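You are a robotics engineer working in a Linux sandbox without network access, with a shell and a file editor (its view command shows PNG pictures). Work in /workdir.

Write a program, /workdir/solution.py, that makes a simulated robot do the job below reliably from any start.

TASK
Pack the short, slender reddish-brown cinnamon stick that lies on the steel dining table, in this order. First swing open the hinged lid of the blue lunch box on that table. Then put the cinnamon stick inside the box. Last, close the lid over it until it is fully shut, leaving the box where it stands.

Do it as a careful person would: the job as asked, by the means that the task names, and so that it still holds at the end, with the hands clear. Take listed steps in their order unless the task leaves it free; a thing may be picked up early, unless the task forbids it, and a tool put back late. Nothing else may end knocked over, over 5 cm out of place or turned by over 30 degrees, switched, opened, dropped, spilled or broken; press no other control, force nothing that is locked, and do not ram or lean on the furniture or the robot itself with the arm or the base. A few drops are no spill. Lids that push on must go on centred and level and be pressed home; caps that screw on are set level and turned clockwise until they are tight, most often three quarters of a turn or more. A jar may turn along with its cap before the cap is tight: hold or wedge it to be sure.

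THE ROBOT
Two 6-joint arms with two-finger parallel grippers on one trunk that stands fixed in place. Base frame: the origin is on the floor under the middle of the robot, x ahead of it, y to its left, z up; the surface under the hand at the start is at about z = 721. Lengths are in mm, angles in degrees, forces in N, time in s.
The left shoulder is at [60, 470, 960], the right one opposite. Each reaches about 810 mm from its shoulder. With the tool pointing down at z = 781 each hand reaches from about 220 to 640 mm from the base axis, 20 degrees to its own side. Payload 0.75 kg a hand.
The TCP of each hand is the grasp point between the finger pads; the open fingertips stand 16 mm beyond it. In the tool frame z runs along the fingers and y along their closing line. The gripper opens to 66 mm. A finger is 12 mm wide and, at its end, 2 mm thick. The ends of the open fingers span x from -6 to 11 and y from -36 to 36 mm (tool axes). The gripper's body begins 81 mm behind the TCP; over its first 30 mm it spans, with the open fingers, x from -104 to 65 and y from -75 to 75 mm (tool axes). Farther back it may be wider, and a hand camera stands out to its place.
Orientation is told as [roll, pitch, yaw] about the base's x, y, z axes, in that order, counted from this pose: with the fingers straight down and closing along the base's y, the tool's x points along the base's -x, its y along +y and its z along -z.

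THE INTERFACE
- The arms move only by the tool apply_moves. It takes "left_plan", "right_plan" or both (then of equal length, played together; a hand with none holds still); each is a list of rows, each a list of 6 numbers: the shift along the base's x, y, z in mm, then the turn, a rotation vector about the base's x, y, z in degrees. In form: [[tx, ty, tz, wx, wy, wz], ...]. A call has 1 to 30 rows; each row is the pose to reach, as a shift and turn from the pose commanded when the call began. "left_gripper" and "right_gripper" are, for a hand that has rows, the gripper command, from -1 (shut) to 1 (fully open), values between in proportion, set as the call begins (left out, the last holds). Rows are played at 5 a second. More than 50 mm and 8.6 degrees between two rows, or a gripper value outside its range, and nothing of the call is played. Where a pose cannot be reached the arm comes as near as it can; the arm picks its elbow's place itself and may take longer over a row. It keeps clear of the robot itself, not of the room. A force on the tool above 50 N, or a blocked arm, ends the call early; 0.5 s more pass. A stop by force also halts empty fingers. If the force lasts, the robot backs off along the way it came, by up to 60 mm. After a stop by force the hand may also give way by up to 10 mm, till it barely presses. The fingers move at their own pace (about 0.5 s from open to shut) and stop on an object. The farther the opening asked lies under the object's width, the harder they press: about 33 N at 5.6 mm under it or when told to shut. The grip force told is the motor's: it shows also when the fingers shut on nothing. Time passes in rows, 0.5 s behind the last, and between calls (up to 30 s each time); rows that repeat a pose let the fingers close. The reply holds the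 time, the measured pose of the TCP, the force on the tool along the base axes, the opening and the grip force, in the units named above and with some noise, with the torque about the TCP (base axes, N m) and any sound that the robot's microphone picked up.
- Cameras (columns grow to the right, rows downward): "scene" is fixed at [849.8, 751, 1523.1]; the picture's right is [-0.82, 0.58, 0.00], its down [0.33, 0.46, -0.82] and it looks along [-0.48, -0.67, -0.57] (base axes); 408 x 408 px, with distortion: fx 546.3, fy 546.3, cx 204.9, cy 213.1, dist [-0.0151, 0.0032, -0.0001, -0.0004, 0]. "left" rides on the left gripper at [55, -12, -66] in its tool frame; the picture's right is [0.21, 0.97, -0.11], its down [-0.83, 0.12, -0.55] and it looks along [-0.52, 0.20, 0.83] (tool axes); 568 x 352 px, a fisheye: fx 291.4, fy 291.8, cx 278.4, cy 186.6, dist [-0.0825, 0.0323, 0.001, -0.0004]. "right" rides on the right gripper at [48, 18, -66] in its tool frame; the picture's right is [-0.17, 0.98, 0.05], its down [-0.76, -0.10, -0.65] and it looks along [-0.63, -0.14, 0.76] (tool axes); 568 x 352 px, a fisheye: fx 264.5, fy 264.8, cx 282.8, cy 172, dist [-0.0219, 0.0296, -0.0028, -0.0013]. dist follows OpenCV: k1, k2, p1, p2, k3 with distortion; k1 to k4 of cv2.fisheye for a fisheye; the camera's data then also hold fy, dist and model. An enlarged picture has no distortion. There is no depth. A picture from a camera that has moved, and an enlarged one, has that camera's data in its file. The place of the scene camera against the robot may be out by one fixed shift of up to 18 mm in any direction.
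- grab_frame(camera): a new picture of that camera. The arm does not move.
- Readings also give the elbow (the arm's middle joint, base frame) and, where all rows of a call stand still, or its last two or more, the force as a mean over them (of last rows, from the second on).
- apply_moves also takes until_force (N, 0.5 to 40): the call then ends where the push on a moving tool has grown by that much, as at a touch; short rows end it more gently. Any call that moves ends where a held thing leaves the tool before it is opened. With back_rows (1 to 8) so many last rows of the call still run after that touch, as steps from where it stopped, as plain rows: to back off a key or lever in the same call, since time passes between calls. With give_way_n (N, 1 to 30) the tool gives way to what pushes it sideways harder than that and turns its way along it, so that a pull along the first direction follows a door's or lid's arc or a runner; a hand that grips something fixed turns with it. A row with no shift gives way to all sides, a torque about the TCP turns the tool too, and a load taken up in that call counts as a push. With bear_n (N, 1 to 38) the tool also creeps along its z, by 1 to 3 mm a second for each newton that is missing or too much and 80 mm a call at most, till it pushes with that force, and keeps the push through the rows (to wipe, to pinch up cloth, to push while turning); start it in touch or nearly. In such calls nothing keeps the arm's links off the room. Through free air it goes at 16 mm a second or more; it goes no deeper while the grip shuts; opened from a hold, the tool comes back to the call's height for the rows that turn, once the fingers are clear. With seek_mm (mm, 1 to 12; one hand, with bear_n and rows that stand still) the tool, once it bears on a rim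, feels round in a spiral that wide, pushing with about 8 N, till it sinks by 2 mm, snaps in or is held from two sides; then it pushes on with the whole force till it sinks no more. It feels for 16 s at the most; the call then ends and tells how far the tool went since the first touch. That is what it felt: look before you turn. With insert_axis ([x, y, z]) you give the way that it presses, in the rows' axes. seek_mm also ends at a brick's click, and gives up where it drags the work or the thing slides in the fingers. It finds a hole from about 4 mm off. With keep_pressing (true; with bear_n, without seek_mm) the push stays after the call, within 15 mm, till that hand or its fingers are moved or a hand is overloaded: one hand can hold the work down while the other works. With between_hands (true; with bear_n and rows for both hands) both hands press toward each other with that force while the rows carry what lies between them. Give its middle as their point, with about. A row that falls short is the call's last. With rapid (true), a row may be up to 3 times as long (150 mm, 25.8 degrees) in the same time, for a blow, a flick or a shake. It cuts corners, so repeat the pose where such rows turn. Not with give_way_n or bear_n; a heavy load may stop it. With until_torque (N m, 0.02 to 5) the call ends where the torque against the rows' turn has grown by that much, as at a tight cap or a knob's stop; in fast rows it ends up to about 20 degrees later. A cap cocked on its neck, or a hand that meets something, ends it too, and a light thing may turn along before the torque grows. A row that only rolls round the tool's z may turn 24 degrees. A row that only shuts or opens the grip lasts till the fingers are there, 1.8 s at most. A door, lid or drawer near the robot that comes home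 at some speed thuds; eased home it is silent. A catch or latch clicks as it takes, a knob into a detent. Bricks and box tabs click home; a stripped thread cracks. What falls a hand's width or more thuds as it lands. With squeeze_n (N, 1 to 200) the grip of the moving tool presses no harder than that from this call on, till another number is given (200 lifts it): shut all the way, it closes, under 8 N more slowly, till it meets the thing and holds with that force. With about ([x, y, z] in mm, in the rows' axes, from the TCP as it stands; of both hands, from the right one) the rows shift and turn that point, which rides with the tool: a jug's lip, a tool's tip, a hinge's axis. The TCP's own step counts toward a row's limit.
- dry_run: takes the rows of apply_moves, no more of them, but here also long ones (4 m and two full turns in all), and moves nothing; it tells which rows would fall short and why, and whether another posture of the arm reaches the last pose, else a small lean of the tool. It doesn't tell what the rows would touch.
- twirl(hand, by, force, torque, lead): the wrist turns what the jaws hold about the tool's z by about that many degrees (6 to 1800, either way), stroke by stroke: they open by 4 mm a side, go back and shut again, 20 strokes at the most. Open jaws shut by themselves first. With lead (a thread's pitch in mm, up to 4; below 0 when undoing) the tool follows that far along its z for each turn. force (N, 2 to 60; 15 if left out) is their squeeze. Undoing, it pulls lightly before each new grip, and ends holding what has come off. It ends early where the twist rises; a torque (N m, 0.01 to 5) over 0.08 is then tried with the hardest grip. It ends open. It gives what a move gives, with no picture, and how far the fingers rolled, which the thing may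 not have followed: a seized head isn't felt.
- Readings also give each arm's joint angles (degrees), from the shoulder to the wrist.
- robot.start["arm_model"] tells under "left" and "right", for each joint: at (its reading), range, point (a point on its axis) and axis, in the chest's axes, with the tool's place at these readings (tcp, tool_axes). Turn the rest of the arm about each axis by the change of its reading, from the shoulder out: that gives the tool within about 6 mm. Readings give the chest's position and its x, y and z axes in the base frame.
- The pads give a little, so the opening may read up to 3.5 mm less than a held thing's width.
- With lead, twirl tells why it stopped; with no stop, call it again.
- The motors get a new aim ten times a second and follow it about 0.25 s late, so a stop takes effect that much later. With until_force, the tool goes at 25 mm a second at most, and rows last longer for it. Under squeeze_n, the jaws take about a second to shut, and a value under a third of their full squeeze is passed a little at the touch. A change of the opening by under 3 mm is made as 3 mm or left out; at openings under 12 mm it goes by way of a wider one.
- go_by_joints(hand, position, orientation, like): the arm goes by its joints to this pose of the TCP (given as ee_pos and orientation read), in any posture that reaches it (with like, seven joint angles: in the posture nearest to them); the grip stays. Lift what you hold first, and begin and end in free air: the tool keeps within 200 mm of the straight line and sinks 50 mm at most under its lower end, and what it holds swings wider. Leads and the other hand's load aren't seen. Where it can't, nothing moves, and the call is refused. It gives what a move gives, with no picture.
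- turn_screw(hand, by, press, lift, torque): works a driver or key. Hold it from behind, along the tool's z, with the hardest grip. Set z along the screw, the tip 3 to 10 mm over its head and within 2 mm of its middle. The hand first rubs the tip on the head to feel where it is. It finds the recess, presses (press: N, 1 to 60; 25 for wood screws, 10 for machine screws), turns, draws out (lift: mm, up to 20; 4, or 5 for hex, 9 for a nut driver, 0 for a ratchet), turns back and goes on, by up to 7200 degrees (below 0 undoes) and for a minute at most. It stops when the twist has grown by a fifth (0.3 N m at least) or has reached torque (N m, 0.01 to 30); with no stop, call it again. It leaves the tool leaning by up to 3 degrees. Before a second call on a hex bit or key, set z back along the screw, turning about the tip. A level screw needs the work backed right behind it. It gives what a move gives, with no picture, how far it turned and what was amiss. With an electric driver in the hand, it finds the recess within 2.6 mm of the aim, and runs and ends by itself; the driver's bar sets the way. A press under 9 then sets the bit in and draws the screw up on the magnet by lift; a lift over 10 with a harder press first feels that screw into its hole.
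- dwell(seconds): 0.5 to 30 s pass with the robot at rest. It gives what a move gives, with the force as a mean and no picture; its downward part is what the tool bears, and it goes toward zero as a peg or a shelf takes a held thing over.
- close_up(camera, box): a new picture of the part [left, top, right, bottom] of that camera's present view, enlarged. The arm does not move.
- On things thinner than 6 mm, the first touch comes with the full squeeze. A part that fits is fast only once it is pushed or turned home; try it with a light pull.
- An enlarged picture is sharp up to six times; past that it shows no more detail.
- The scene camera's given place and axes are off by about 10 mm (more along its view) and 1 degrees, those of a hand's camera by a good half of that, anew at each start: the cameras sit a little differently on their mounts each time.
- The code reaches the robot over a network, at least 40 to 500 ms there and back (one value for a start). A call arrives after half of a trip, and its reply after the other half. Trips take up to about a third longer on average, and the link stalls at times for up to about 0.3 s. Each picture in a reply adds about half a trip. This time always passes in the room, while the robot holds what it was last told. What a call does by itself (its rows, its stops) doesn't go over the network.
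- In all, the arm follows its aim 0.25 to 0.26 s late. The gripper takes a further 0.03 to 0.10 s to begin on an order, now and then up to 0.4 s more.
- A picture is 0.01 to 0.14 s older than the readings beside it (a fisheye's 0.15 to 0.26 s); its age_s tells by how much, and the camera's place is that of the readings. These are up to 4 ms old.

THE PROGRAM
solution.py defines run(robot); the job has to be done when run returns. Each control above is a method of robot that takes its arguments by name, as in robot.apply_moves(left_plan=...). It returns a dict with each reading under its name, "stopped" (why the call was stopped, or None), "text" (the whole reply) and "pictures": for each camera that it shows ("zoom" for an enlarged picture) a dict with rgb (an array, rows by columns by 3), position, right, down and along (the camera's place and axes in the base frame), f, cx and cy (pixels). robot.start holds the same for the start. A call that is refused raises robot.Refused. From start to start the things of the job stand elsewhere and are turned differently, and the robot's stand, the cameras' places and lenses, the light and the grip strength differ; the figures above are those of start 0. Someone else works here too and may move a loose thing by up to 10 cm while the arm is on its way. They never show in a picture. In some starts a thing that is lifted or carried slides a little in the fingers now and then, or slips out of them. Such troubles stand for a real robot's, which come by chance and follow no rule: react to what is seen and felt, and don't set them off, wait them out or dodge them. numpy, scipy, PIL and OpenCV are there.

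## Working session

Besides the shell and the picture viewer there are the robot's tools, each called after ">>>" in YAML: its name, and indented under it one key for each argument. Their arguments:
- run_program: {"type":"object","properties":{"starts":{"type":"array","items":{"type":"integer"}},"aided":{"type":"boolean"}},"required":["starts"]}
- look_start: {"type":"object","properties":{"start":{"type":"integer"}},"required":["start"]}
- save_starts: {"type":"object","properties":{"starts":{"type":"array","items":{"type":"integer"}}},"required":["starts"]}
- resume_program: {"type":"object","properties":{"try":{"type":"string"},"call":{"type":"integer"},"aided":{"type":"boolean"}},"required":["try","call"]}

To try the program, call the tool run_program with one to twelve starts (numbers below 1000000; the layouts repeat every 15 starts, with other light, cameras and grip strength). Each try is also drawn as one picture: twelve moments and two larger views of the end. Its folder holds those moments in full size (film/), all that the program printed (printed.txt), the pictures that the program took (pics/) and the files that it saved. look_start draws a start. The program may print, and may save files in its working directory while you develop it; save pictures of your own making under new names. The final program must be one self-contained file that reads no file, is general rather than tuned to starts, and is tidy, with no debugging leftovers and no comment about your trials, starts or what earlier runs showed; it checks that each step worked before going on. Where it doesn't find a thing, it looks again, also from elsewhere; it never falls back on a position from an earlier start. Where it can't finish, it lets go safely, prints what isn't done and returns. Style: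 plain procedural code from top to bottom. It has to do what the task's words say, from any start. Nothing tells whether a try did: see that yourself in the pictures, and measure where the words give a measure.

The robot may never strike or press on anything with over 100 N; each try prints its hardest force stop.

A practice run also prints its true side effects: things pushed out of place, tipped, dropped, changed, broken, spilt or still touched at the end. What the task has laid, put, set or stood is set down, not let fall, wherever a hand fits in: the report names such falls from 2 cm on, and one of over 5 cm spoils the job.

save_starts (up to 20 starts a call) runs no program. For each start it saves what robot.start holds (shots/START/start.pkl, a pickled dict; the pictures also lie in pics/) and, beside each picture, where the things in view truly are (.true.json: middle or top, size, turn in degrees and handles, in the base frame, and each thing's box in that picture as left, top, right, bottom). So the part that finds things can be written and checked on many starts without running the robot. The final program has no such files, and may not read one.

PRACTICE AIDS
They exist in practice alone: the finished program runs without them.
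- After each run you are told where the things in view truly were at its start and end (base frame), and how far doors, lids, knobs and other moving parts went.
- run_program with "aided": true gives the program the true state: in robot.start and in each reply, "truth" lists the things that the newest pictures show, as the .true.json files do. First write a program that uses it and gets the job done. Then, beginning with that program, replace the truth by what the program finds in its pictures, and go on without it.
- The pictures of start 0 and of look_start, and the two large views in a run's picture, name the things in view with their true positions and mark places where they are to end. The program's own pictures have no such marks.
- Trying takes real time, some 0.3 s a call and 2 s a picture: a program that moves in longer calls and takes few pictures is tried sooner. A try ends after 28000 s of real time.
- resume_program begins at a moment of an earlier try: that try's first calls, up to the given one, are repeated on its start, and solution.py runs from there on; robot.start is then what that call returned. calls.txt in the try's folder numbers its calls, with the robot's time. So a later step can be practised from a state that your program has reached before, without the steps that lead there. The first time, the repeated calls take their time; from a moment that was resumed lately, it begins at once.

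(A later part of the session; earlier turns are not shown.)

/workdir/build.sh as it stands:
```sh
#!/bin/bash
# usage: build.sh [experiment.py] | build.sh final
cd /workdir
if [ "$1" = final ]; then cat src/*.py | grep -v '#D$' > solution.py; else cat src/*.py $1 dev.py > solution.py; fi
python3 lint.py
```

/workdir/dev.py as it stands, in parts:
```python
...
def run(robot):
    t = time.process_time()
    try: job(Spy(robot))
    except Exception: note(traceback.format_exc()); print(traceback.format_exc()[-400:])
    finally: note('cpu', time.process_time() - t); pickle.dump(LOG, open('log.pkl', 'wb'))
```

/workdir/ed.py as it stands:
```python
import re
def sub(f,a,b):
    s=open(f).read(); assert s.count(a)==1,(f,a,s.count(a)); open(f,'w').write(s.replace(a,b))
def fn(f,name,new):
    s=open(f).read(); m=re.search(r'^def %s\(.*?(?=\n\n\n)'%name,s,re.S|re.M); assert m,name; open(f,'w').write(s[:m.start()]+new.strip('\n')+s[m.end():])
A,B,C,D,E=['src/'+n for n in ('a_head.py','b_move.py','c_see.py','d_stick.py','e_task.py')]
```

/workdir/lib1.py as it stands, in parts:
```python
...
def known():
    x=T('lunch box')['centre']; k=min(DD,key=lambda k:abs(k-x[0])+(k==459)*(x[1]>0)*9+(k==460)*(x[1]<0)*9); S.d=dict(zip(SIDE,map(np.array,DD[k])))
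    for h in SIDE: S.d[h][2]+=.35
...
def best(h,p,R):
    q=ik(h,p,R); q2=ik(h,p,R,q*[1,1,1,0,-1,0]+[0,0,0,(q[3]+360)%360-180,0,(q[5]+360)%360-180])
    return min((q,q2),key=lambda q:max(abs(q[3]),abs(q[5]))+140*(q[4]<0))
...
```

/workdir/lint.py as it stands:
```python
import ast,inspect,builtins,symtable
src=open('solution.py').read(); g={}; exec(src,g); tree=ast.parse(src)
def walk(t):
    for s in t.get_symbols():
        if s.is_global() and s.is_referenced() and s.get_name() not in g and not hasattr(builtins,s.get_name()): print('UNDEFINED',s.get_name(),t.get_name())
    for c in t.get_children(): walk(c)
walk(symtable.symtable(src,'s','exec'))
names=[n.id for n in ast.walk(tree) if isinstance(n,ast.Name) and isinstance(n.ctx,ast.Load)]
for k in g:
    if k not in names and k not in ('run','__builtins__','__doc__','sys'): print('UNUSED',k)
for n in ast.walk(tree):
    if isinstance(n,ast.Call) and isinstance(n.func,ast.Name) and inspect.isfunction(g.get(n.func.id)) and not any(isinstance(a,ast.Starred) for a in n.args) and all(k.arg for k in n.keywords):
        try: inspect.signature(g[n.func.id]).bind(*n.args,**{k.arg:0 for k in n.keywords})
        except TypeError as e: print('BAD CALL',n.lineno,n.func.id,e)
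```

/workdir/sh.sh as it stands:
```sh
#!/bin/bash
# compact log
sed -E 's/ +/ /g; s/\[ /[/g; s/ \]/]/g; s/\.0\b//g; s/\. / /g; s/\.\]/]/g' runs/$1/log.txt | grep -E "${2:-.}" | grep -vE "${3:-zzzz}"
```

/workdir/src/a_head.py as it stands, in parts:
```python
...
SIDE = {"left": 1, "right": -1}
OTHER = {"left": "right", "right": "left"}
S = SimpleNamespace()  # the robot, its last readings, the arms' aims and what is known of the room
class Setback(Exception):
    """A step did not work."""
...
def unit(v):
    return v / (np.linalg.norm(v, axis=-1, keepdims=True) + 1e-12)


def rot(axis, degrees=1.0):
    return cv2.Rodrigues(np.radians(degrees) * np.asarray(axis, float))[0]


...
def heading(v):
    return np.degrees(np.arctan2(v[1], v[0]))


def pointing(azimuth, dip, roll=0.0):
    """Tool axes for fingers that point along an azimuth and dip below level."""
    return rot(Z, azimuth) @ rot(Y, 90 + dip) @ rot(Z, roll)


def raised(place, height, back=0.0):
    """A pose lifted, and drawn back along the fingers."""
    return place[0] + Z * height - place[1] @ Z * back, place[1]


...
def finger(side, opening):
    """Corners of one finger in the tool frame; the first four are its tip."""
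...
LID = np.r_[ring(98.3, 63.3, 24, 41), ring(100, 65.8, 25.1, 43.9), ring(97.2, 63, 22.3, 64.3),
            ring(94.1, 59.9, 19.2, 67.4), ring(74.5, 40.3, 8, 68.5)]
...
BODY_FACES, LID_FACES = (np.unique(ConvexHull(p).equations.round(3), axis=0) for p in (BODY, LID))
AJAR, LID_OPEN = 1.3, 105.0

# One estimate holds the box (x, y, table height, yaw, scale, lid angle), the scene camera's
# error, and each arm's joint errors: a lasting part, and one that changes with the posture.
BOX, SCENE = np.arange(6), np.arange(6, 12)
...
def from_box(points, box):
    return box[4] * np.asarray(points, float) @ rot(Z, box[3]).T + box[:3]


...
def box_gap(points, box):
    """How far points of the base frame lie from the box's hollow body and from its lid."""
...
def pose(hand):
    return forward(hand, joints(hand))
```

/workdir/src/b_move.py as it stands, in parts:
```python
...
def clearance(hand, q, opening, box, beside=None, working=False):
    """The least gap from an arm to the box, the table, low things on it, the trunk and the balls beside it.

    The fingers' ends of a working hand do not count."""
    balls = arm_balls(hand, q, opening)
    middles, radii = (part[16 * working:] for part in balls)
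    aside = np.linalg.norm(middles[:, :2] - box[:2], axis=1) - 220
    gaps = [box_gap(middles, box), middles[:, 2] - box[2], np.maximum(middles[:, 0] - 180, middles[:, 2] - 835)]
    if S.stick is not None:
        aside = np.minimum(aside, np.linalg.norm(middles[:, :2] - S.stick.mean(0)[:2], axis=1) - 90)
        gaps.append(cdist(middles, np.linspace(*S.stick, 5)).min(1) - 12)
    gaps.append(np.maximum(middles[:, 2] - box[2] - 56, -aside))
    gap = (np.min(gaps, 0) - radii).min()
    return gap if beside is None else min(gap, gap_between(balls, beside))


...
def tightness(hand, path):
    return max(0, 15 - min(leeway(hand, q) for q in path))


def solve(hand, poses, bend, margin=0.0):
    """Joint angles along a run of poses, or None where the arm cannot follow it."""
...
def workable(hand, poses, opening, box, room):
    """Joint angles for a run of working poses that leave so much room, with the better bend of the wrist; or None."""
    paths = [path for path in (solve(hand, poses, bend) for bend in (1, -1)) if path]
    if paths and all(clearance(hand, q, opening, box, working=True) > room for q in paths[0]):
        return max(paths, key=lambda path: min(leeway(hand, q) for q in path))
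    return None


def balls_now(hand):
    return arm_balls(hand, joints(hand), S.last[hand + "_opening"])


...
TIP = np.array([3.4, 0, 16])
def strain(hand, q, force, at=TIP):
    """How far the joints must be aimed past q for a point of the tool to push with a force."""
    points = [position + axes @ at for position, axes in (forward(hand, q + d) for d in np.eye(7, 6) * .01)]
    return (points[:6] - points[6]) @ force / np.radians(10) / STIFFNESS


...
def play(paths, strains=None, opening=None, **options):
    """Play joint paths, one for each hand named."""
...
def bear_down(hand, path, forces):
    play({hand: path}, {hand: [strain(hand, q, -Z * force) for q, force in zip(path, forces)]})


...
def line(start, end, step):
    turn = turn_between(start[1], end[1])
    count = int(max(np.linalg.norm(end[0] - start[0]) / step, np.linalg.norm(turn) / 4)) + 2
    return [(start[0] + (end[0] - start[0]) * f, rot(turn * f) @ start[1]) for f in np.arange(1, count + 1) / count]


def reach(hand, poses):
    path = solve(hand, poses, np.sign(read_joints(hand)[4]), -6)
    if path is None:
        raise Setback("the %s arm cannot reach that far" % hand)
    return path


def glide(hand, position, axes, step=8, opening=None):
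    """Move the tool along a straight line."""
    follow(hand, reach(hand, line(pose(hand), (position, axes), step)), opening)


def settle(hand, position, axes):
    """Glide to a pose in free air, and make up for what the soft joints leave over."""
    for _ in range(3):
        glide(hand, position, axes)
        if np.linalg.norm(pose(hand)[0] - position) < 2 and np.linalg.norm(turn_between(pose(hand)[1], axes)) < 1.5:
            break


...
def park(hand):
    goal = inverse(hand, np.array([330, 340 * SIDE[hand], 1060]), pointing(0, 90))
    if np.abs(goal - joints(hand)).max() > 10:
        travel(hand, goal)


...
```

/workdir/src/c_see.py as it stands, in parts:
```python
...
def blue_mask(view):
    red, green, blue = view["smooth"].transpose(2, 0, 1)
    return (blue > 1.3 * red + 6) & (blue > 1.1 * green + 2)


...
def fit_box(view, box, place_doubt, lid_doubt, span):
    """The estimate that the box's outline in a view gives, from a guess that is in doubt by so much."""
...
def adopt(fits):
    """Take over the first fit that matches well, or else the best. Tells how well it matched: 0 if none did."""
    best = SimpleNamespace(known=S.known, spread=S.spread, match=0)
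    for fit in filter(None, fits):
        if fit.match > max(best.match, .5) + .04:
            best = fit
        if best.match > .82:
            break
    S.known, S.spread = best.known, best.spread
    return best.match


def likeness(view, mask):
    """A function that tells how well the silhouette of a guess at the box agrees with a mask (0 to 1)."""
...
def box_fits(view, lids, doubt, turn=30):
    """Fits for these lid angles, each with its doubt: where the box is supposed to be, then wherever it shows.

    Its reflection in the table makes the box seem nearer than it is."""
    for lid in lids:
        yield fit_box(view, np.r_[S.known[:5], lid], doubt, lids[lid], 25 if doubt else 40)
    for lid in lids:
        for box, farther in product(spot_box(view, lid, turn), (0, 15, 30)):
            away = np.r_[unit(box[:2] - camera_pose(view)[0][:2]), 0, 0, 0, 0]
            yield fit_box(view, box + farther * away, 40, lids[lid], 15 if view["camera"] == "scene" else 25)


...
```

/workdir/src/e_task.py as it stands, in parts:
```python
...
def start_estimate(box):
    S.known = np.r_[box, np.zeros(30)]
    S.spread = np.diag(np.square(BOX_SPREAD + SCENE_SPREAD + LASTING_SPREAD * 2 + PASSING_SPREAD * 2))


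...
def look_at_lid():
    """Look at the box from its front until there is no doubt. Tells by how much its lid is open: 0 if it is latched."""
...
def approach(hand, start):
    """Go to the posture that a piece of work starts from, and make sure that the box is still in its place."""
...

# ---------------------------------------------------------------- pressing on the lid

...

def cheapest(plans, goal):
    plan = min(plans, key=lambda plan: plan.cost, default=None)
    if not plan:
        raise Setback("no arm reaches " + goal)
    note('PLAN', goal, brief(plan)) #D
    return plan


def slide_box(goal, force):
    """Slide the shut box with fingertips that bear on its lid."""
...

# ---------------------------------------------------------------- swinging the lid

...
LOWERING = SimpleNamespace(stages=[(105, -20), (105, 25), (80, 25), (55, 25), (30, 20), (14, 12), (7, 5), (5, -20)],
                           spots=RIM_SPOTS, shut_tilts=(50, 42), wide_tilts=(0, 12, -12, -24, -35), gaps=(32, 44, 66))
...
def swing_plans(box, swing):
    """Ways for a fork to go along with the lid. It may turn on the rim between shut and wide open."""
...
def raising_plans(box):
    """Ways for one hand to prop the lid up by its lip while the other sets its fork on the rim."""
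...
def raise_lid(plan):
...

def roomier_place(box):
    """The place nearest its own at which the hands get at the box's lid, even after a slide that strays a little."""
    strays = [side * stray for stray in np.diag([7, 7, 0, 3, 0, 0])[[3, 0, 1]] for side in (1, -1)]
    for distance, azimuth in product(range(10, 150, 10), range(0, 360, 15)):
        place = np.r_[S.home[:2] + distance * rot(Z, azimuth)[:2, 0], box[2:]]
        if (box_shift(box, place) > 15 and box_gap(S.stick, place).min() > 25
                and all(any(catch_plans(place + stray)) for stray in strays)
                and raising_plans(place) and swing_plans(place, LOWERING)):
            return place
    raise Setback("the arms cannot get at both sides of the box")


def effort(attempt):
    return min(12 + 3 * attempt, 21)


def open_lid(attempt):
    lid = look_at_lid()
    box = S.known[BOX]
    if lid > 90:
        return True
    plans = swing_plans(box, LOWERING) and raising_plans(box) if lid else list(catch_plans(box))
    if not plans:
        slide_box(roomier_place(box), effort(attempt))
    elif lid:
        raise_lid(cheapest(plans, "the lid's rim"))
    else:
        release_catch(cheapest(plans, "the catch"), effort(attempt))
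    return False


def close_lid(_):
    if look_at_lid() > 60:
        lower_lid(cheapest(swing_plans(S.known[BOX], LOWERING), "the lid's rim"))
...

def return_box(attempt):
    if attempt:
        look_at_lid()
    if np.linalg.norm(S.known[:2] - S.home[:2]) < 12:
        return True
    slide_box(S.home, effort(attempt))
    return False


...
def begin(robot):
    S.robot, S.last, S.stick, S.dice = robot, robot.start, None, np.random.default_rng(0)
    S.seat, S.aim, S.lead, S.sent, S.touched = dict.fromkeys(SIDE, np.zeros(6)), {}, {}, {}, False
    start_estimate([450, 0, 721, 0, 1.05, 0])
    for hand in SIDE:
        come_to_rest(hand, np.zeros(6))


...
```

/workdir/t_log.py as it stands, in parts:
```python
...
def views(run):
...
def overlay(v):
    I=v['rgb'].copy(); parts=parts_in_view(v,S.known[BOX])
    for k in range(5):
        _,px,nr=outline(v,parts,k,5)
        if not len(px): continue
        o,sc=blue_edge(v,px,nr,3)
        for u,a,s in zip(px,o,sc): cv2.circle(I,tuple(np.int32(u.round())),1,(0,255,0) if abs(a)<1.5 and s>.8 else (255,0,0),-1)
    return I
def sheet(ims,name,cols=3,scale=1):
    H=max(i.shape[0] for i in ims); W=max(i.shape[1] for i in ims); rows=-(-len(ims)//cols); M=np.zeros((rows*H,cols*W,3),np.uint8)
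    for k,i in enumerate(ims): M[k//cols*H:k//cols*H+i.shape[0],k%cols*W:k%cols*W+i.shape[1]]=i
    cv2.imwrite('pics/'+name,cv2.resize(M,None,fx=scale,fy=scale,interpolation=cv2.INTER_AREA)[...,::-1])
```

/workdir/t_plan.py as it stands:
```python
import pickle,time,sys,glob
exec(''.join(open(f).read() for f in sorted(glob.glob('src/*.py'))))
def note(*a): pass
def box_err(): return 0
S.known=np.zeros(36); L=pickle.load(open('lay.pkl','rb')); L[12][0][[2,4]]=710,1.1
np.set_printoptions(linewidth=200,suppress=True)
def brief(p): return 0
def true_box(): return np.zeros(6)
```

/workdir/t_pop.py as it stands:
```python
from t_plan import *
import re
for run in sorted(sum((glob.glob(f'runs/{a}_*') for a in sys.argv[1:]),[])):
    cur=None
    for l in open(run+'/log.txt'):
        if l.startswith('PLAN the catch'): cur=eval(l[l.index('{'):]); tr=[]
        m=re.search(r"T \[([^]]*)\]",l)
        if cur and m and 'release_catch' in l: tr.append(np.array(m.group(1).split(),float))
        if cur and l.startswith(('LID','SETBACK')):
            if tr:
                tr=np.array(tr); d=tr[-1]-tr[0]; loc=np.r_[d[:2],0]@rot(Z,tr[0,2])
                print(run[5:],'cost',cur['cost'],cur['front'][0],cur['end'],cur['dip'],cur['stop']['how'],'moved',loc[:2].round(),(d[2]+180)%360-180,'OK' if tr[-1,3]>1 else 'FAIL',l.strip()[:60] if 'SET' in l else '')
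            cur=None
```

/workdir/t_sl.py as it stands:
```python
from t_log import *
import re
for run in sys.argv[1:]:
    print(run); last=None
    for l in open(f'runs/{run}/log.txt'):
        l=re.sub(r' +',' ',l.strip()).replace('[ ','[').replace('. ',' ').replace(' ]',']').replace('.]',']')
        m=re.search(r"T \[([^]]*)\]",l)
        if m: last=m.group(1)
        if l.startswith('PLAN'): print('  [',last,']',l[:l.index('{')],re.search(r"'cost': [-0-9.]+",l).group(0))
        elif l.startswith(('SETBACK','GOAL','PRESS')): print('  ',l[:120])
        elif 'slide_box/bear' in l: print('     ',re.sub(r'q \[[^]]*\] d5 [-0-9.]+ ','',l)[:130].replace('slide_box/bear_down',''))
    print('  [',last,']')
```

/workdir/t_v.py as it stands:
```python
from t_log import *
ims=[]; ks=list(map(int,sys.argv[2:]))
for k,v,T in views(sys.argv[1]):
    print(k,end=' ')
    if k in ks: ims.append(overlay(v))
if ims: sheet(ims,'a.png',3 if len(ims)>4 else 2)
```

```bash
cd /workdir && ./sh.sh 048_start161 . '^#' | cut -c1-200; python3 t_v.py 048_start161
```

```text
scene [-6.2 2.2 0 0.6 -0 -0.1]
seat left [-11 -0.1 2.5 -0.3 0.3 0.2]
seat right [-0.4 -2.9 3.5 0.4 0.7 -0.1]
votes [1.5 0 0 0 0 0]
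fit ['scene', 'left', 'left', 'left', 'right', 'right', 'right'] [3.8 2.1 0.8 0.5 -0.8 0.1] [-0.7 -0.3 0.6 0.8 0.1 -0.6] [1.2 0 0.1 -2.7 -1.7 0.8]
stick [3.3 -2.8 0.8]
check right True 0.96 [4.2 2.2 0.9 0.6 -0.7 -0.1] [1.2 -0.1 0 -2.8 -1.9 0.7]
LID -0.06 -0
PLAN the catch {'front': 'right', 'end': -1, 'dip': 45, 'stop': {'cost': 8, 'how': (0, 42, 0, 0, 8)}, 'cost': 12}
check left True 0.97 [3.9 2.9 -0.3 0.6 -0.6 0.1] [-0.8 -0.3 0.6 0.5 -0.2 -0.4]
check right True 0.72 [-32.4 41.9 0.6 -88.9 -0.6 0.2] [1.2 0.1 -0.3 -2.3 -1.8 0.1]
SETBACK open_lid the box has been moved
check left True 0.98 [3.6 1.8 0.5 -0.2 -0.6 0.7] [-0.9 -0.3 0.8 0.5 0.1 -0.7]
check left True 0.97 [4.5 1.8 0.1 0.2 -0.6 0.7] [-0.9 -0.3 0.8 0.6 0.2 -0.8]
LID 0.71 -0
PLAN the catch {'front': 'right', 'end': -1, 'dip': 45, 'stop': {'cost': 8, 'how': (0, 42, 0, 0, 8)}, 'cost': 12}
check left True 0.98 [4.1 3.4 -0.4 0.4 -0.5 0.2] [-0.9 -0.4 0.6 0.5 -0.2 -0.6]
check right True 0.74 [-32.4 42.5 0.1 -88.8 -0.5 0.2] [1.2 0.3 -0.5 -2.3 -1.7 -0]
SETBACK open_lid the box has been moved
check left True 0.99 [4.1 3.5 -0.3 -0.2 -0.6 0.4] [-0.9 -0.2 0.8 0.4 0.3 -0.8]
check left True 0.96 [5 3.3 -0.5 0.3 -0.5 0.6] [-0.9 -0.2 0.8 0.6 0.2 -0.8]
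LID 0.55 -0
PLAN the catch {'front': 'right', 'end': -1, 'dip': 45, 'stop': {'cost': 8, 'how': (0, 42, 0, 0, 8)}, 'cost': 12}
check left True 0.98 [4.5 4.2 -0.8 0.4 -0.5 0.1] [-0.9 -0.3 0.6 0.5 -0.2 -0.7]
check right True 0.75 [-32.3 43.1 -0.4 -88.8 -0.5 0.2] [1.2 0.5 -0.7 -2.2 -1.7 -0.2]
SETBACK open_lid the box has been moved
check left True 0.99 [4.3 2.5 -0.5 -0.3 -0.5 0.6] [-1 -0.2 0.8 0.5 0.2 -0.7]
check left True 0.97 [5 2.9 -0.7 0.2 -0.5 0.6] [-0.9 -0.2 0.8 0.6 0.1 -0.9]
LID 0.58 -0
PLAN the catch {'front': 'right', 'end': -1, 'dip': 45, 'stop': {'cost': 8, 'how': (0, 42, 0, 0, 8)}, 'cost': 12}
check left True 0.99 [4.5 4 -1 0.4 -0.5 0.2] [-1 -0.3 0.6 0.5 -0.2 -0.7]
check right True 0.64 [3.8 2.8 -1.1 0.4 -0.5 0.1] [1.2 0.6 -0.6 -2.7 -1.8 0.6]
check right True 0.99 [6.4 2.6 -1 0.1 -0.6 -0.1] [1.2 0.6 -0.6 -2.3 -1.7 0.6]
LID 2.32 2.4
PLAN the lid's rim {'cost': 31, 'prop': {'hand': 'right', 'spot': (0, -66, 90), 'lower': -1, 'shut': (0, 30), 'wide': (0, -60), 'cost': 9}, 'fork': {'hand': 'left', 'spot': (-100, -25, 0), 'lower': -1
check left True 0.94 [4.3 2.7 -0.7 0.7 -0.6 -0] [-1 -0.2 1 0.6 -0.1 -0.9]
check right True 0.89 [4.7 2.3 -0.9 0.9 -0.6 -0.1] [1.3 0.6 -0.5 -2.7 -1.9 0.4]
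check left True 0.91 [6.4 -1.7 -0.2 2.3 -0.6 2.6] [-0.9 -0.4 0.8 0.4 -0.2 -0.4]
check right True 0.79 [5.6 3.4 -0.3 -0.2 -0.6 0.2] [1.2 0.3 -0.4 -2.5 -1.7 0.6]
LID 105.21 105
PLAN the stick {'cost': 32, 'hand': 'left', 'take': (0, -10, -12), 'start': [58, 30, 93, -19, 55, -140], 'lay': (array([-206.70151739, 58.33914649, 15.6]), 180, 14, 0)}
stick [2.7 0.1 -0.3]
stick [1.1 0.1 -0.3]
Traceback (most recent call last):
 File "solution.py", line 1466, in run
 try: job(Spy(robot))
 ~~~^^^^^^^^^^^^
 File "solution.py", line 1420, in run
 while steps and carry_out(*steps[0][1:]):
 ~~~~~~~~~^^^^^^^^^^^^^^^
 File "solution.py", line 1398, in carry_out
 if step(attempt):
 ~~~~^^^^^^^^^
 File "solution.py", line 1365, in pack_stick
 view = gaze(nearer_hand(middle), middle, S.known[3] + 90, 75)
TypeError: gaze() missing 1 required positional argument: 'distance'
cpu 24.83
1 4 5 6 8 11 13 14 18 21 23 26 28 32 34 42 44 47 49 56 58 61 63 70 72 75 77 104 110 112 119 136 141 143 
```

```bash
cd /workdir && cat > t_v2.py <<'E'
from t_log import *
ims=[]
for a in sys.argv[1:]:
    run,ks=a.split(':'); ks=list(map(int,ks.split(',')))
    for k,v,T in views(run):
        if k in ks:
            before=S.known.copy(); P=S.spread; b=T['lunch box']; lids={before[5]:.3+before[5]/60}
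            for n in (1,99):
                S.known,S.spread=before.copy(),P
                m=adopt(f for _,f in zip(range(n),box_fits(v,lids,1)))
                print(run,k,v['camera'],'match %.2f'%m,'like %.2f'%likeness(v,blue_mask(v))(S.known),before[:6].round(1),S.known[:6].round(1),'true',b['centre'][:2],b['yaw'],T['lunch box lid']['now'])
                ims.append(overlay(v))
sheet(ims,'a.png',3 if len(ims)>4 else 2)
E
python3 t_v2.py 048_start161:28
```

```text
048_start161 28 right match 0.96 like 0.73 [502.8 -20.9 719.8   0.5   1.    0.1] [503.2 -20.8 719.9   0.6   1.    0. ] true [499.0, -23.0] 0.0 -0.0
048_start161 28 right match 0.96 like 0.73 [502.8 -20.9 719.8   0.5   1.    0.1] [503.2 -20.8 719.9   0.6   1.    0. ] true [499.0, -23.0] 0.0 -0.0
```

View /workdir/pics/a.png

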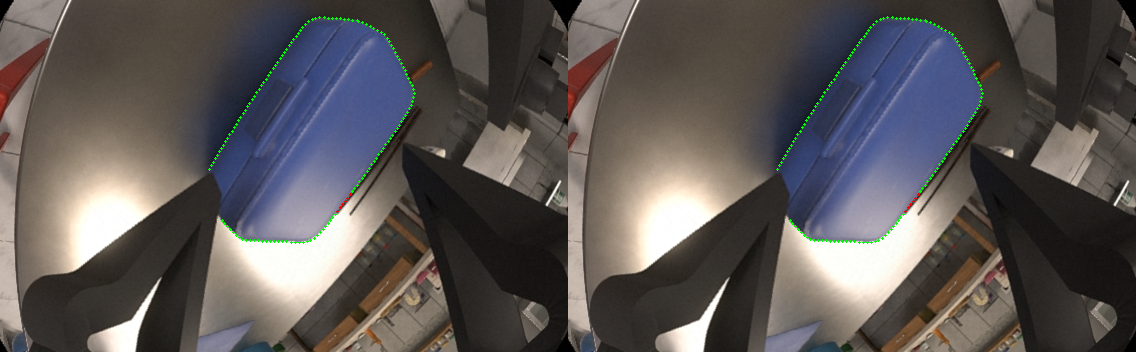

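```bash
cd /workdir && python3 t_v2.py 048_start161:34
```

```text
048_start161 34 right match 0.66 like 0.64 [502.9 -20.1 718.7   0.6   1.    0.1] [502.2 -20.6 718.5   0.4   1.   -0. ] true [499.0, -23.0] 0.0 -0.0
048_start161 34 right match 0.72 like 0.63 [502.9 -20.1 718.7   0.6   1.    0.1] [466.6  18.9 719.6 -88.9   1.    0.2] true [499.0, -23.0] 0.0 -0.0
```

View /workdir/pics/a.png

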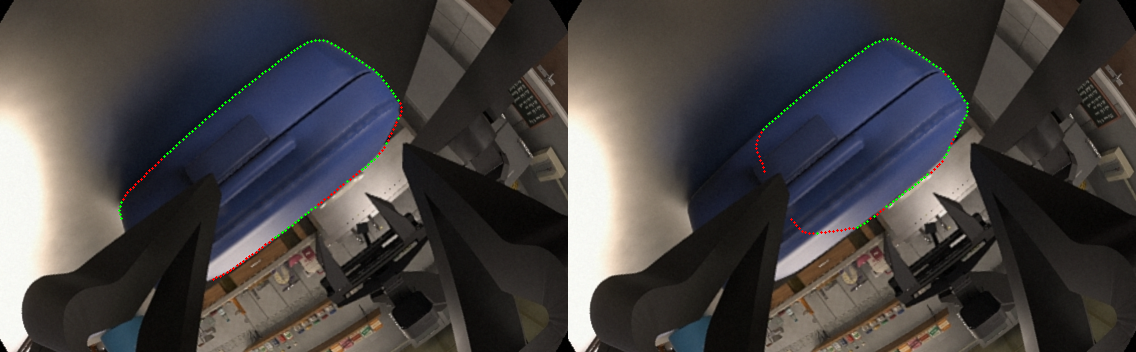

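```bash
cd /workdir && cp -r src /tmp/src_bak2 && python3 - <<'E'
from ed import *
sub(C,"fit.match > max(best.match, .5) + .04","fit.match > max(best.match + .1, .5)")
sub(C,'''            yield fit_box(view, box + farther * away, 40, lids[lid], 15 if view["camera"] == "scene" else 25)
''','''            fit = fit_box(view, box + farther * away, 40, lids[lid], 15 if view["camera"] == "scene" else 25)
            if fit and abs(fit.known[3] - S.known[3]) < turn + 25:
                yield fit
''')
sub(B,"aside = np.linalg.norm(middles[:, :2] - box[:2], axis=1) - 220","aside = np.linalg.norm(middles[:, :2] - S.home[:2], axis=1) - 205")
sub(B,"middles[:, 2] - box[2] - 56, -aside","middles[:, 2] - box[2] - 60, -aside")
s=open(E).read()
a=s.index('# ---------------------------------------------------------------- pressing on the lid'); b=s.index('# ---------------------------------------------------------------- swinging the lid')
s=s[:a]+'''# ---------------------------------------------------------------- pressing and pushing with shut fingers

def touching(box, spot, axes):
    """The pose that sets the fingertips on a spot of the box; the spot and the axes are in its frame."""
    axes = rot(Z, box[3]) @ axes
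    return from_box(spot, box) - axes @ TIP, axes


def press_plans(box, spot):
    for hand, azimuth, dip, roll in product(SIDE, range(0, 360, 20), (85, 70, 55, 40), (0, 180)):
        axes = pointing(azimuth, dip, roll)
        place = touching(box, spot, axes)
        path = workable(hand, [raised(place, 40, 40), place, raised(place, 40)], 0, box, 10)
        if path:
            cost = 1.5 * tightness(hand, path) - dip / 2 + S.dice.uniform(0, 5)
            yield SimpleNamespace(cost=cost, hand=hand, axes=axes, start=path[0])


def press_shut():
    """Press on the lid over its catch, harder and harder, until that clicks. Tells whether it did."""
    spot = [0, -46, 72]
    plan = cheapest(press_plans(S.known[BOX], spot), "the lid's top")
    park(OTHER[plan.hand])
    place = touching(approach(plan.hand, plan.start), spot, plan.axes)
    glide(plan.hand, *raised(place, 30), opening=0)
    settle(plan.hand, *raised(place, 10))
    still, force, clicked = reach(plan.hand, [place]), 0, False
    while force < 40 and not clicked:
        force += 4
        bear_down(plan.hand, still * 2, [force - 2, force])
        clicked = "click" in S.last["text"]
    note('PRESS', force) #D
    bear_down(plan.hand, still * 5, np.linspace(force, 0, 5))
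    glide(plan.hand, *raised(place, 40))
    return clicked


@lru_cache(None)
def wall_touches():
    """Ways for shut fingers to meet the middle of the lid's rear wall, in the box's frame.

    The contact is a point of the tool; the slope tells how steeply it bears down."""
    fingers = np.array([finger(1, 2), finger(-1, 2)])
    edges, touches = np.linspace(fingers[:, :8], fingers[:, 4:12], 30).reshape(-1, 3), []
    skews = np.unique(np.outer((1, -1), (0, 25, 45, 60, 70, 80, 90, 110, 135, 165)))
    for skew, dip, roll in product(skews, (28, 42, 56, 80), range(0, 360, 90)):
        axes = pointing(skew - 90, dip, roll)
        x, y, z = ((edges - TIP) @ axes.T + Z * 51).T
        depths, higher = (np.interp(z + lift, LID[6::28, 2], LID[6::28, 1], right=-99) - y for lift in (0, 3))
        k, slope = depths.argmax(), np.degrees(np.arctan((depths.max() - higher.max()) / 3))
        touches.append(SimpleNamespace(tip=np.array([-x[k] / 2, depths[k], 51]), axes=axes, contact=edges[k], slope=slope,
                                       cost=slope + abs(x[k]) / 2 + abs(skew) / 10 + abs(dip - 40) / 5))
        touches[-1].how = int(skew), dip, roll, round(x[k]), round(slope) #D
    return [touch for touch in touches if touch.slope < 72]


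def at_wall(box, touch, along, gap=0, wall=0):
    """The pose of a touch so far along a wall. The walls count in quarter turns from the rear one."""
    turn = rot(Z, 90 * wall)
    return touching(box, turn @ (touch.tip + [along, gap + 34 * (wall % 2), 0]), turn @ touch.axes)


def pushes(box):
    """Pushes that keep the shut box off the stick, the shortest first. One that misses its middle also turns it."""
    for distance, wall, slant, lever in product(range(10, 150, 10), range(4), (0, -.3, .3), (0, -1, 1)):
        depth, width = ((66, 60), (100, 32))[wall % 2]
        frame, along = rot(Z, box[3] + 90 * wall), lever * width or -slant * depth
        contact, shift = frame @ [along, depth, 0] * box[4], frame @ unit(np.array([slant, -1, 0])) * distance
        turn = np.degrees(np.cross(contact, shift)[2] / (contact @ contact + FRICTION_RADIUS ** 2))
        place = box + np.r_[contact + shift - rot(Z, turn) @ contact, turn, 0, 0]
        if S.stick is None or box_gap(S.stick, place).min() > 25:
            yield SimpleNamespace(wall=wall, along=along, shift=shift, place=place)


def push_plans(box, push):
    for hand, touch in product(SIDE, wall_touches()):
        position, axes = start = at_wall(box, touch, push.along, 15, push.wall)
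        path = workable(hand, [raised(start, 35, 25), start], 0, box, 3)
        end = at_wall(box, touch, push.along, 0, push.wall)[0] + push.shift, axes
        if path and solve(hand, [*line(start, end, 30), raised(end, 45)], np.sign(path[0][4]), 2):
            cost = touch.cost + 2 * tightness(hand, path) + S.dice.uniform(0, 3)
            yield SimpleNamespace(cost=cost, hand=hand, touch=touch, start=path[0])


def push_box(choices):
    """Make the first of these pushes that an arm can do."""
    before = S.known[BOX]
    push = next((push for push in choices if any(push_plans(before, push))), None)
    if not push:
        raise Setback("no push brings the box where it is needed")
    plan = cheapest(push_plans(before, push), "the box's wall")
    note('GOAL', push.wall, push.along, push.shift, (push.place - before)[[0, 1, 3]]) #D
    hand = plan.hand
    park(OTHER[hand])
    box = approach(hand, plan.start)
    start, (position, axes) = (at_wall(box, plan.touch, push.along, gap, push.wall) for gap in (15, 0))
    glide(hand, *raised(start, 30), opening=0)
    settle(hand, *start)
    glide(hand, position + push.shift, axes, 4)
    S.known[BOX] += push.place - before
    glide(hand, start[0] + push.shift + Z * 45, axes)


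# ---------------------------------------------------------------- the catch

CLAW, CLAW_OPENING, LIP_END = np.array([-1.25, 0, 16]), 32, 33


def prising(box, end, dip, twist, push):
    """The pose that sets the fingertips' upper corners either side of one end of the lip."""
    inward = rot(Z, box[3]) @ Y
    axes = rot(inward, -end * twist) @ pointing(heading(inward), dip)
    return from_box([end * LIP_END, -66.8, 41.5], box) + inward * push - axes @ CLAW, axes


def catch_plans(box):
    """Ways for the two arms to take the box between them."""
    touches = [touch for touch in wall_touches() if touch.cost < 43]
    for (front, rear), end in product(OTHER.items(), (1, -1)):
        for dip in (45, 50, 40, 55):
            poses = [prising(box, end, dip, *stage) for stage in ((28, -20), (28, 3), (8, 3), (-15, 3))]
            ahead = workable(front, [raised(poses[0], 25, 35), *poses], CLAW_OPENING, box, -4)
            if ahead:
                break
        for touch, aside in product(touches, (0, 12)) if ahead else ():
            along = end * (LIP_END + aside)
            poses = [raised(at_wall(box, touch, along, 12), 35, 25), at_wall(box, touch, along)]
            behind = workable(rear, poses, 0, box, 0)
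            if behind:
                cost = touch.cost + abs(dip - 46) + (aside + tightness(front, ahead) + tightness(rear, behind)) / 2
                yield SimpleNamespace(cost=cost, front=front, end=end, dip=dip, touch=touch, along=along,
                                      starts={front: ahead[0], rear: behind[0]})


def release_catch(plan, squeeze):
    front, rear, claw, stop = plan.front, OTHER[plan.front], (plan.end, plan.dip), (plan.touch, plan.along)
    park(front)
    approach(rear, plan.starts[rear])
    box = approach(front, plan.starts[front])
    glide(rear, *raised(at_wall(box, *stop, 12), 30), opening=0)
    settle(rear, *at_wall(box, *stop, 7))
    glide(rear, *at_wall(box, *stop), 3)
    glide(front, *prising(box, *claw, 28, -20), opening=CLAW_OPENING)
    settle(front, *prising(box, *claw, 28, -9))
    glide(front, *prising(box, *claw, 28, 3), 3)
    inward = rot(Z, box[3]) @ unit(np.array([plan.along - plan.end * LIP_END, 130, 0]))
    held, = reach(rear, [at_wall(box, *stop)])

    def bear(twists, forces):
        path = reach(front, [prising(box, *claw, twist, 3) for twist in twists])
        play({front: path, rear: [held] * len(path)},
             {front: [strain(front, q, (inward - .1 * Z) * force, CLAW) for q, force in zip(path, forces)],
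              rear: [strain(rear, held, (-inward - .3 * Z) * force, plan.touch.contact) for force in forces]})

    bear([28] * 4, np.linspace(2, 10, 4))
    bear(np.linspace(27, 18, 8), np.linspace(10, squeeze, 8))
    for twist in range(15, -16, -3):
        bear([twist + 1.5, twist], [squeeze] * 2)
    bear([twist] * 6, np.linspace(squeeze, 0, 6))
    glide(front, *prising(box, *claw, twist, -20))
    glide(front, *raised(pose(front), 40))
    glide(rear, *raised(at_wall(box, *stop, 12), 35, 25))


'''+s[b:]
open(E,'w').write(s)
sub(E,"position, axes = start = at_wall(box, touch, push.along, 15, push.wall)\n        path = workable(hand, [raised(start, 35, 25), start], 0, box, 3)\n        end = at_wall(box, touch, push.along, 0, push.wall)[0] + push.shift, axes","start, (position, axes) = (at_wall(box, touch, push.along, gap, push.wall) for gap in (15, 0))\n        path, end = workable(hand, [raised(start, 35, 25), start], 0, box, 3), (position + push.shift, axes)")
sub(A,"AJAR, LID_OPEN = 1.3, 105.0\n","AJAR, LID_OPEN = 1.3, 105.0\nFRICTION_RADIUS = 120  # how far from its middle the sliding box rubs on the table\n")
fn(E,'roomier_place','''
def swingable(box):
    return swing_plans(box, LOWERING) and raising_plans(box)


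def roomy(box):
    """Whether the hands get at the catch and the lid of a box in this place, even if a push strays a little."""
    strays = [side * stray for stray in np.diag([7, 7, 0, 3, 0, 0])[[3, 0, 1]] for side in (1, -1)]
    return all(any(catch_plans(box + stray)) for stray in strays) and swingable(box)


def astray(box):
    return np.linalg.norm(box[:2] - S.home[:2]) + 8 * max(0, abs(box[3] - S.home[3]) - 12)


def push_home():
    push_box(sorted(pushes(S.known[BOX]), key=lambda push: astray(push.place) + abs(push.place[3] - S.home[3]))[:40])
''')
fn(E,'open_lid','''
def open_lid(attempt):
    """Where the hands cannot get round the box, it is pushed aside for the catch and back before the lid is raised."""
    lid = look_at_lid()
    box = S.known[BOX]
    if lid > 90:
        return True
    if 0 < lid < 6 and attempt < 8 and astray(box) > 20 and swingable(S.home):
        push_home()
    elif lid and (plans := swingable(box)):
        raise_lid(cheapest(plans, "the lid's rim"))
    elif not lid and any(catch_plans(box)):
        release_catch(cheapest(catch_plans(box), "the catch"), min(12 + 2 * attempt, 20))
    else:
        push_box(push for push in pushes(box) if astray(push.place) < 160 and roomy(push.place))
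    return False
''')
sub(E,'''def effort(attempt):
    return min(12 + 3 * attempt, 21)


''','')
fn(E,'return_box','''
def return_box(_):
    if astray(S.known) > 15:
        push_home()
        look_at_lid()
    return astray(S.known) <= 15
''')
sub(E,"    start_estimate([450, 0, 721, 0, 1.05, 0])\n","    S.home = np.array([450, 0, 721, 0, 1.05, 0])\n    start_estimate(S.home)\n")
E
cat > t_n2.py <<'E'
from t_plan import *
S.dice=np.random.default_rng(0)
def first(box,choices):
    p=next((p for p in choices if any(push_plans(box,p))),None)
    if p: q=min(push_plans(box,p),key=lambda q:q.cost); print('   push wall',p.wall,'along',round(p.along),'->',(p.place-S.home)[[0,1,3]].round(),q.hand,q.touch.how,round(q.cost))
    return p.place
for k in map(int,sys.argv[1:]):
    box0,stick=L[k]; box=np.r_[box0[:5],0.]; S.stick=np.array(stick); S.home=box; P=list(catch_plans(box)); t=time.time()
    R=swingable(box); print(k,'raise at home',len(R),R and round(min(p.cost for p in R)))
    if not P: box=first(box,(p for p in pushes(box) if astray(p.place)<160 and roomy(p.place))); P=list(catch_plans(box))
    p=min(P,key=lambda p:p.cost); print('   catch',len(P),round(p.cost),p.touch.how,p.along,'t',round(time.time()-t),flush=True)
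    for _ in range(4):
        if astray(box)>15: box=first(box,sorted(pushes(box), key=lambda push: astray(push.place) + abs(push.place[3] - S.home[3]))[:40])
E
./build.sh; (python3 t_n2.py 0 1 2 3 4 5 6 > /tmp/a.txt 2>&1 &) ; python3 t_n2.py 7 8 9 10 11 12 13 14; cat /tmp/a.txt
```

```text
UNDEFINED cheapest press_shut
UNDEFINED cheapest push_box
UNDEFINED cheapest open_lid
UNDEFINED cheapest close_lid
UNDEFINED cheapest pack_stick
7 raise at home 0 []
0 raise at home 91 20
   catch 375 12 (0, 42, 0, 0, 8) -33 t 5
1 raise at home 73 22
   catch 200 17 (0, 42, 0, 0, 8) 33 t 4
2 raise at home 101 26
   catch 215 19 (25, 42, 0, 0, 8) -33 t 4
3 raise at home 144 31
   catch 49 24 (60, 42, 90, -1, 8) -33 t 5Traceback (most recent call last):
  File "/workdir/t_n2.py", line 10, in <module>
    if not P: box=first(box,(p for p in pushes(box) if astray(p.place)<160 and roomy(p.place))); P=list(catch_plans(box))
                  ~~~~~^^^^^^^^^^^^^^^^^^^^^^^^^^^^^^^^^^^^^^^^^^^^^^^^^^^^^^^^^^^^^^^^^^^^^^^^
  File "/workdir/t_n2.py", line 6, in first
    return p.place
           ^^^^^^^
AttributeError: 'NoneType' object has no attribute 'place'
```

```bash
cd /workdir && python3 - <<'E'
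from ed import *
sub(B,"def balls_now(hand):",'''def cheapest(plans, goal):
    plan = min(plans, key=lambda plan: plan.cost, default=None)
    if not plan:
        raise Setback("no arm reaches " + goal)
    note('PLAN', goal, brief(plan)) #D
    return plan


def balls_now(hand):''')
fn(E,'push_box','''
def astray(box, goal):
    """How far the box is from a place. A slight turn does not count."""
    return np.linalg.norm(box[:2] - goal[:2]) + 8 * max(0, abs(box[3] - goal[3]) - 12)


def choose_push(box, goal):
    for push in sorted(pushes(box), key=lambda push: astray(push.place, goal) + 2 * abs(push.place[3] - goal[3])):
        if astray(push.place, goal) < astray(box, goal) and any(push_plans(box, push)):
            return push
    raise Setback("no push brings the box where it is needed")


def push_box(goal):
    """Push the shut box toward a place by one of its walls."""
    before = S.known[BOX]
    push = choose_push(before, goal)
    plan = cheapest(push_plans(before, push), "the box's wall")
    note('GOAL', (goal - before)[[0, 1, 3]], push.wall, push.along, (push.place - before)[[0, 1, 3]], plan.touch.how) #D
    hand = plan.hand
    park(OTHER[hand])
    box = approach(hand, plan.start)
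    start, (position, axes) = (at_wall(box, plan.touch, push.along, gap, push.wall) for gap in (15, 0))
    glide(hand, *raised(start, 30), opening=0)
    settle(hand, *start)
    glide(hand, position + push.shift, axes, 4)
    S.known[BOX] += push.place - before
    glide(hand, start[0] + push.shift + Z * 45, axes)
''')
s=open(E).read(); a=s.index('def roomy(box)'); b=s.index('def open_lid(')
s=s[:a]+'''def roomier_place(box):
    """The place nearest its own at which the hands get at the box's lid, even after a push that strays a little."""
    strays = [side * stray for stray in np.diag([7, 7, 0, 3, 0, 0])[[3, 0, 1]] for side in (1, -1)]
    for distance, azimuth in product(range(10, 150, 10), range(0, 360, 15)):
        place = np.r_[S.home[:2] + distance * rot(Z, box[3] + azimuth)[:2, 0], box[2:]]
        if (astray(box, place) > 15 and box_gap(S.stick, place).min() > 25
                and all(any(catch_plans(place + stray)) for stray in strays) and swingable(place)):
            return place
    raise Setback("the arms cannot get at both sides of the box")


'''+s[b:]; open(E,'w').write(s)
sub(E,"astray(box) > 20 and swingable(S.home):\n        push_home()","astray(box, S.home) > 20 and swingable(S.home):\n        push_box(S.home)")
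sub(E,"push_box(push for push in pushes(box) if astray(push.place) < 160 and roomy(push.place))","push_box(roomier_place(box))")
fn(E,'return_box','''
def return_box(_):
    if astray(S.known, S.home) > 15:
        push_box(S.home)
        look_at_lid()
    return astray(S.known, S.home) <= 15
''')
sub(E,"Pushes that keep the shut box off the stick, the shortest first.","Pushes that keep the shut box off the stick.")
sub(E,"product(range(10, 150, 10), range(4), (0, -.3, .3), (0, -1, 1))","product(range(10, 150, 5), range(4), (0, -.15, .15, -.3, .3), (0, -1, 1))")
E
cat > t_n2.py <<'E'
from t_plan import *
S.dice=np.random.default_rng(0)
def go(box,goal):
    p=choose_push(box,goal)
    q=min(push_plans(box,p),key=lambda q:q.cost); print('   goal',(goal-S.home)[:2].round(),'wall',p.wall,'along',round(p.along),'->',(p.place-S.home)[[0,1,3]].round(),q.hand,q.touch.how,round(q.cost))
    return p.place
for k in map(int,sys.argv[1:]):
    box0,stick=L[k]; box=np.r_[box0[:5],0.]; S.stick=np.array(stick); S.home=box; P=list(catch_plans(box)); t=time.time()
    R=swingable(box); print(k,'raise at home',len(R),R and round(min(p.cost for p in R)))
    while not P: box=go(box,roomier_place(box)); P=list(catch_plans(box))
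    p=min(P,key=lambda p:p.cost); print('   catch',len(P),round(p.cost),p.touch.how,p.along,'t',round(time.time()-t),flush=True)
    for _ in range(4):
        if astray(box,S.home)>15: box=go(box,S.home)
E
./build.sh; (python3 t_n2.py 4 5 6 10 12 > /tmp/a.txt 2>&1 &) ; python3 t_n2.py 7 8 9 13 14; cat /tmp/a.txt
```

```text
7 raise at home 0 []
4 raise at home 206 33
Traceback (most recent call last):
  File "/workdir/t_n2.py", line 10, in <module>
    while not P: box=go(box,roomier_place(box)); P=list(catch_plans(box))
                            ~~~~~~~~~~~~~^^^^^
  File "<string>", line 1244, in roomier_place
t_plan.Setback: the arms cannot get at both sides of the box
.py", line 10, in <module>
    while not P: box=go(box,roomier_place(box)); P=list(catch_plans(box))
                  ^^^^^^^^^^^^^^^^^^^^^^^^^^^^^^^^^^^^^^^^^^^^^^^^^^^^^^^
  File "/workdir/t_n2.py", line 6, in first
    return p.place
           ^^^^^^^
AttributeError: 'NoneType' object has no attribute 'place'Traceback (most recent call last):
  File "/workdir/t_n2.py", line 10, in <module>
    while not P: box=go(box,roomier_place(box)); P=list(catch_plans(box))
                            ~~~~~~~~~~~~~^^^^^
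  File "<string>", line 1244, in roomier_place
t_plan.Setback: the arms cannot get at both sides of the box
```

```bash
cd /workdir && python3 - <<'E'
from ed import *
sub(B,"aside = np.linalg.norm(middles[:, :2] - S.home[:2], axis=1) - 205","aside = np.linalg.norm(middles[:, :2] - box[:2], axis=1) - 210")
sub(E,"    S.home = np.array([450, 0, 721, 0, 1.05, 0])\n    start_estimate(S.home)\n","    start_estimate([450, 0, 721, 0, 1.05, 0])\n")
E
./build.sh; (python3 t_n2.py 4 5 6 10 12 > /tmp/a.txt 2>&1 &) ; python3 t_n2.py 7 8 9 13 14; cat /tmp/a.txt
```

```text
7 raise at home 0 []
   goal [-64. -89.] wall 0 along -20 -> [-61. -52.   0.] left (70, 42, 270, 0, 8) 16
   goal [-64. -89.] wall 1 along 30 -> [-56. -87.   0.] left (0, 56, 180, 1, 8) 12
   catch 96 28 (60, 42, 90, -1, 8) 33 t 42
   goal [0. 0.] wall 2 along -20 -> [ 20. -22.   0.] left (0, 42, 0, 0, 8) 10
   goal [0. 0.] wall 3 along -30 -> [0. 1. 0.] left (-135, 56, 90, 13, 53) 92
8 raise at home 37 16
   catch 95 31 (-60, 42, 90, 1, 8) -33 t 4
9 raise at home 3 34
   goal [-51.  48.] wall 1 along 30 -> [-61.  35.   0.] right (-70, 56, 90, 0, 8) 41
   catch 260 16 (0, 42, 0, 0, 8) 33 t 9
   goal [0. 0.] wall 3 along 30 -> [0. 0. 0.] left (0, 56, 0, 0, 8) 11
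13 raise at home 42 29
   goal [-18.  24.] wall 3 along -30 -> [-18.  24.   0.] right (-25, 56, 0, 0, 8) 14
   catch 6 31 (70, 42, 90, 0, 8) -45 t 15
   goal [0. 0.] wall 1 along -30 -> [0. 0. 0.] left (-25, 56, 180, 0, 8) 14
14 raise at home 230 42
   goal [-24.  32.] wall 1 along 30 -> [-31.  25.   0.] right (0, 56, 0, 0, 8) 13
   catch 172 18 (25, 42, 0, 0, 8) 33 t 11
   goal [0. 0.] wall 3 along 30 -> [0. 0. 0.] right (-70, 56, 90, 0, 8) 21
4 raise at home 158 34
   goal [-67.  22.] wall 0 along 60 -> [-52.  14. -10.] right (-135, 56, 180, 7, 50) 98
   catch 20 27 (-70, 42, 270, 0, 8) 33 t 22
   goal [0. 0.] wall 2 along -60 -> [-3.  6.  2.] right (0, 42, 0, 0, 8) 10
5 raise at home 125 8
   catch 34 30 (70, 42, 90, 0, 8) 33 t 5
6 raise at home 0 []
   goal [ 36. -18.] wall 2 along 20 -> [ 39. -10.   0.] left (0, 80, 180, -1, 8) 17
   catch 8 52 (-80, 42, 270, 19, 18) 33 t 12
   goal [0. 0.] wall 0 along 20 -> [ 0. -0.  0.] left (70, 42, 270, 0, 8) 17
10 raise at home 204 20
   catch 4 34 (70, 42, 90, 0, 8) -45 t 5
12 raise at home 103 17
   catch 9 29 (70, 42, 90, 0, 8) -33 t 4
```

```bash
cd /workdir && sed -i 's/astray(box, S.home) > 20 and swingable(S.home):/astray(box, S.home) > 20 and len(swingable(S.home)) > 20:/' src/e_task.py && sed -i "s/print(traceback.format_exc()\[-400:\])/print(traceback.format_exc()[-150:])/" dev.py && sed -i "s/cur\['stop'\]\['how'\]/cur['touch']['how'],cur['along']/" t_pop.py && sed -i "s/elif 'slide_box.bear' in l/elif 'zzz' in l/" t_sl.py && ./build.sh
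```

```text
(no output)
```

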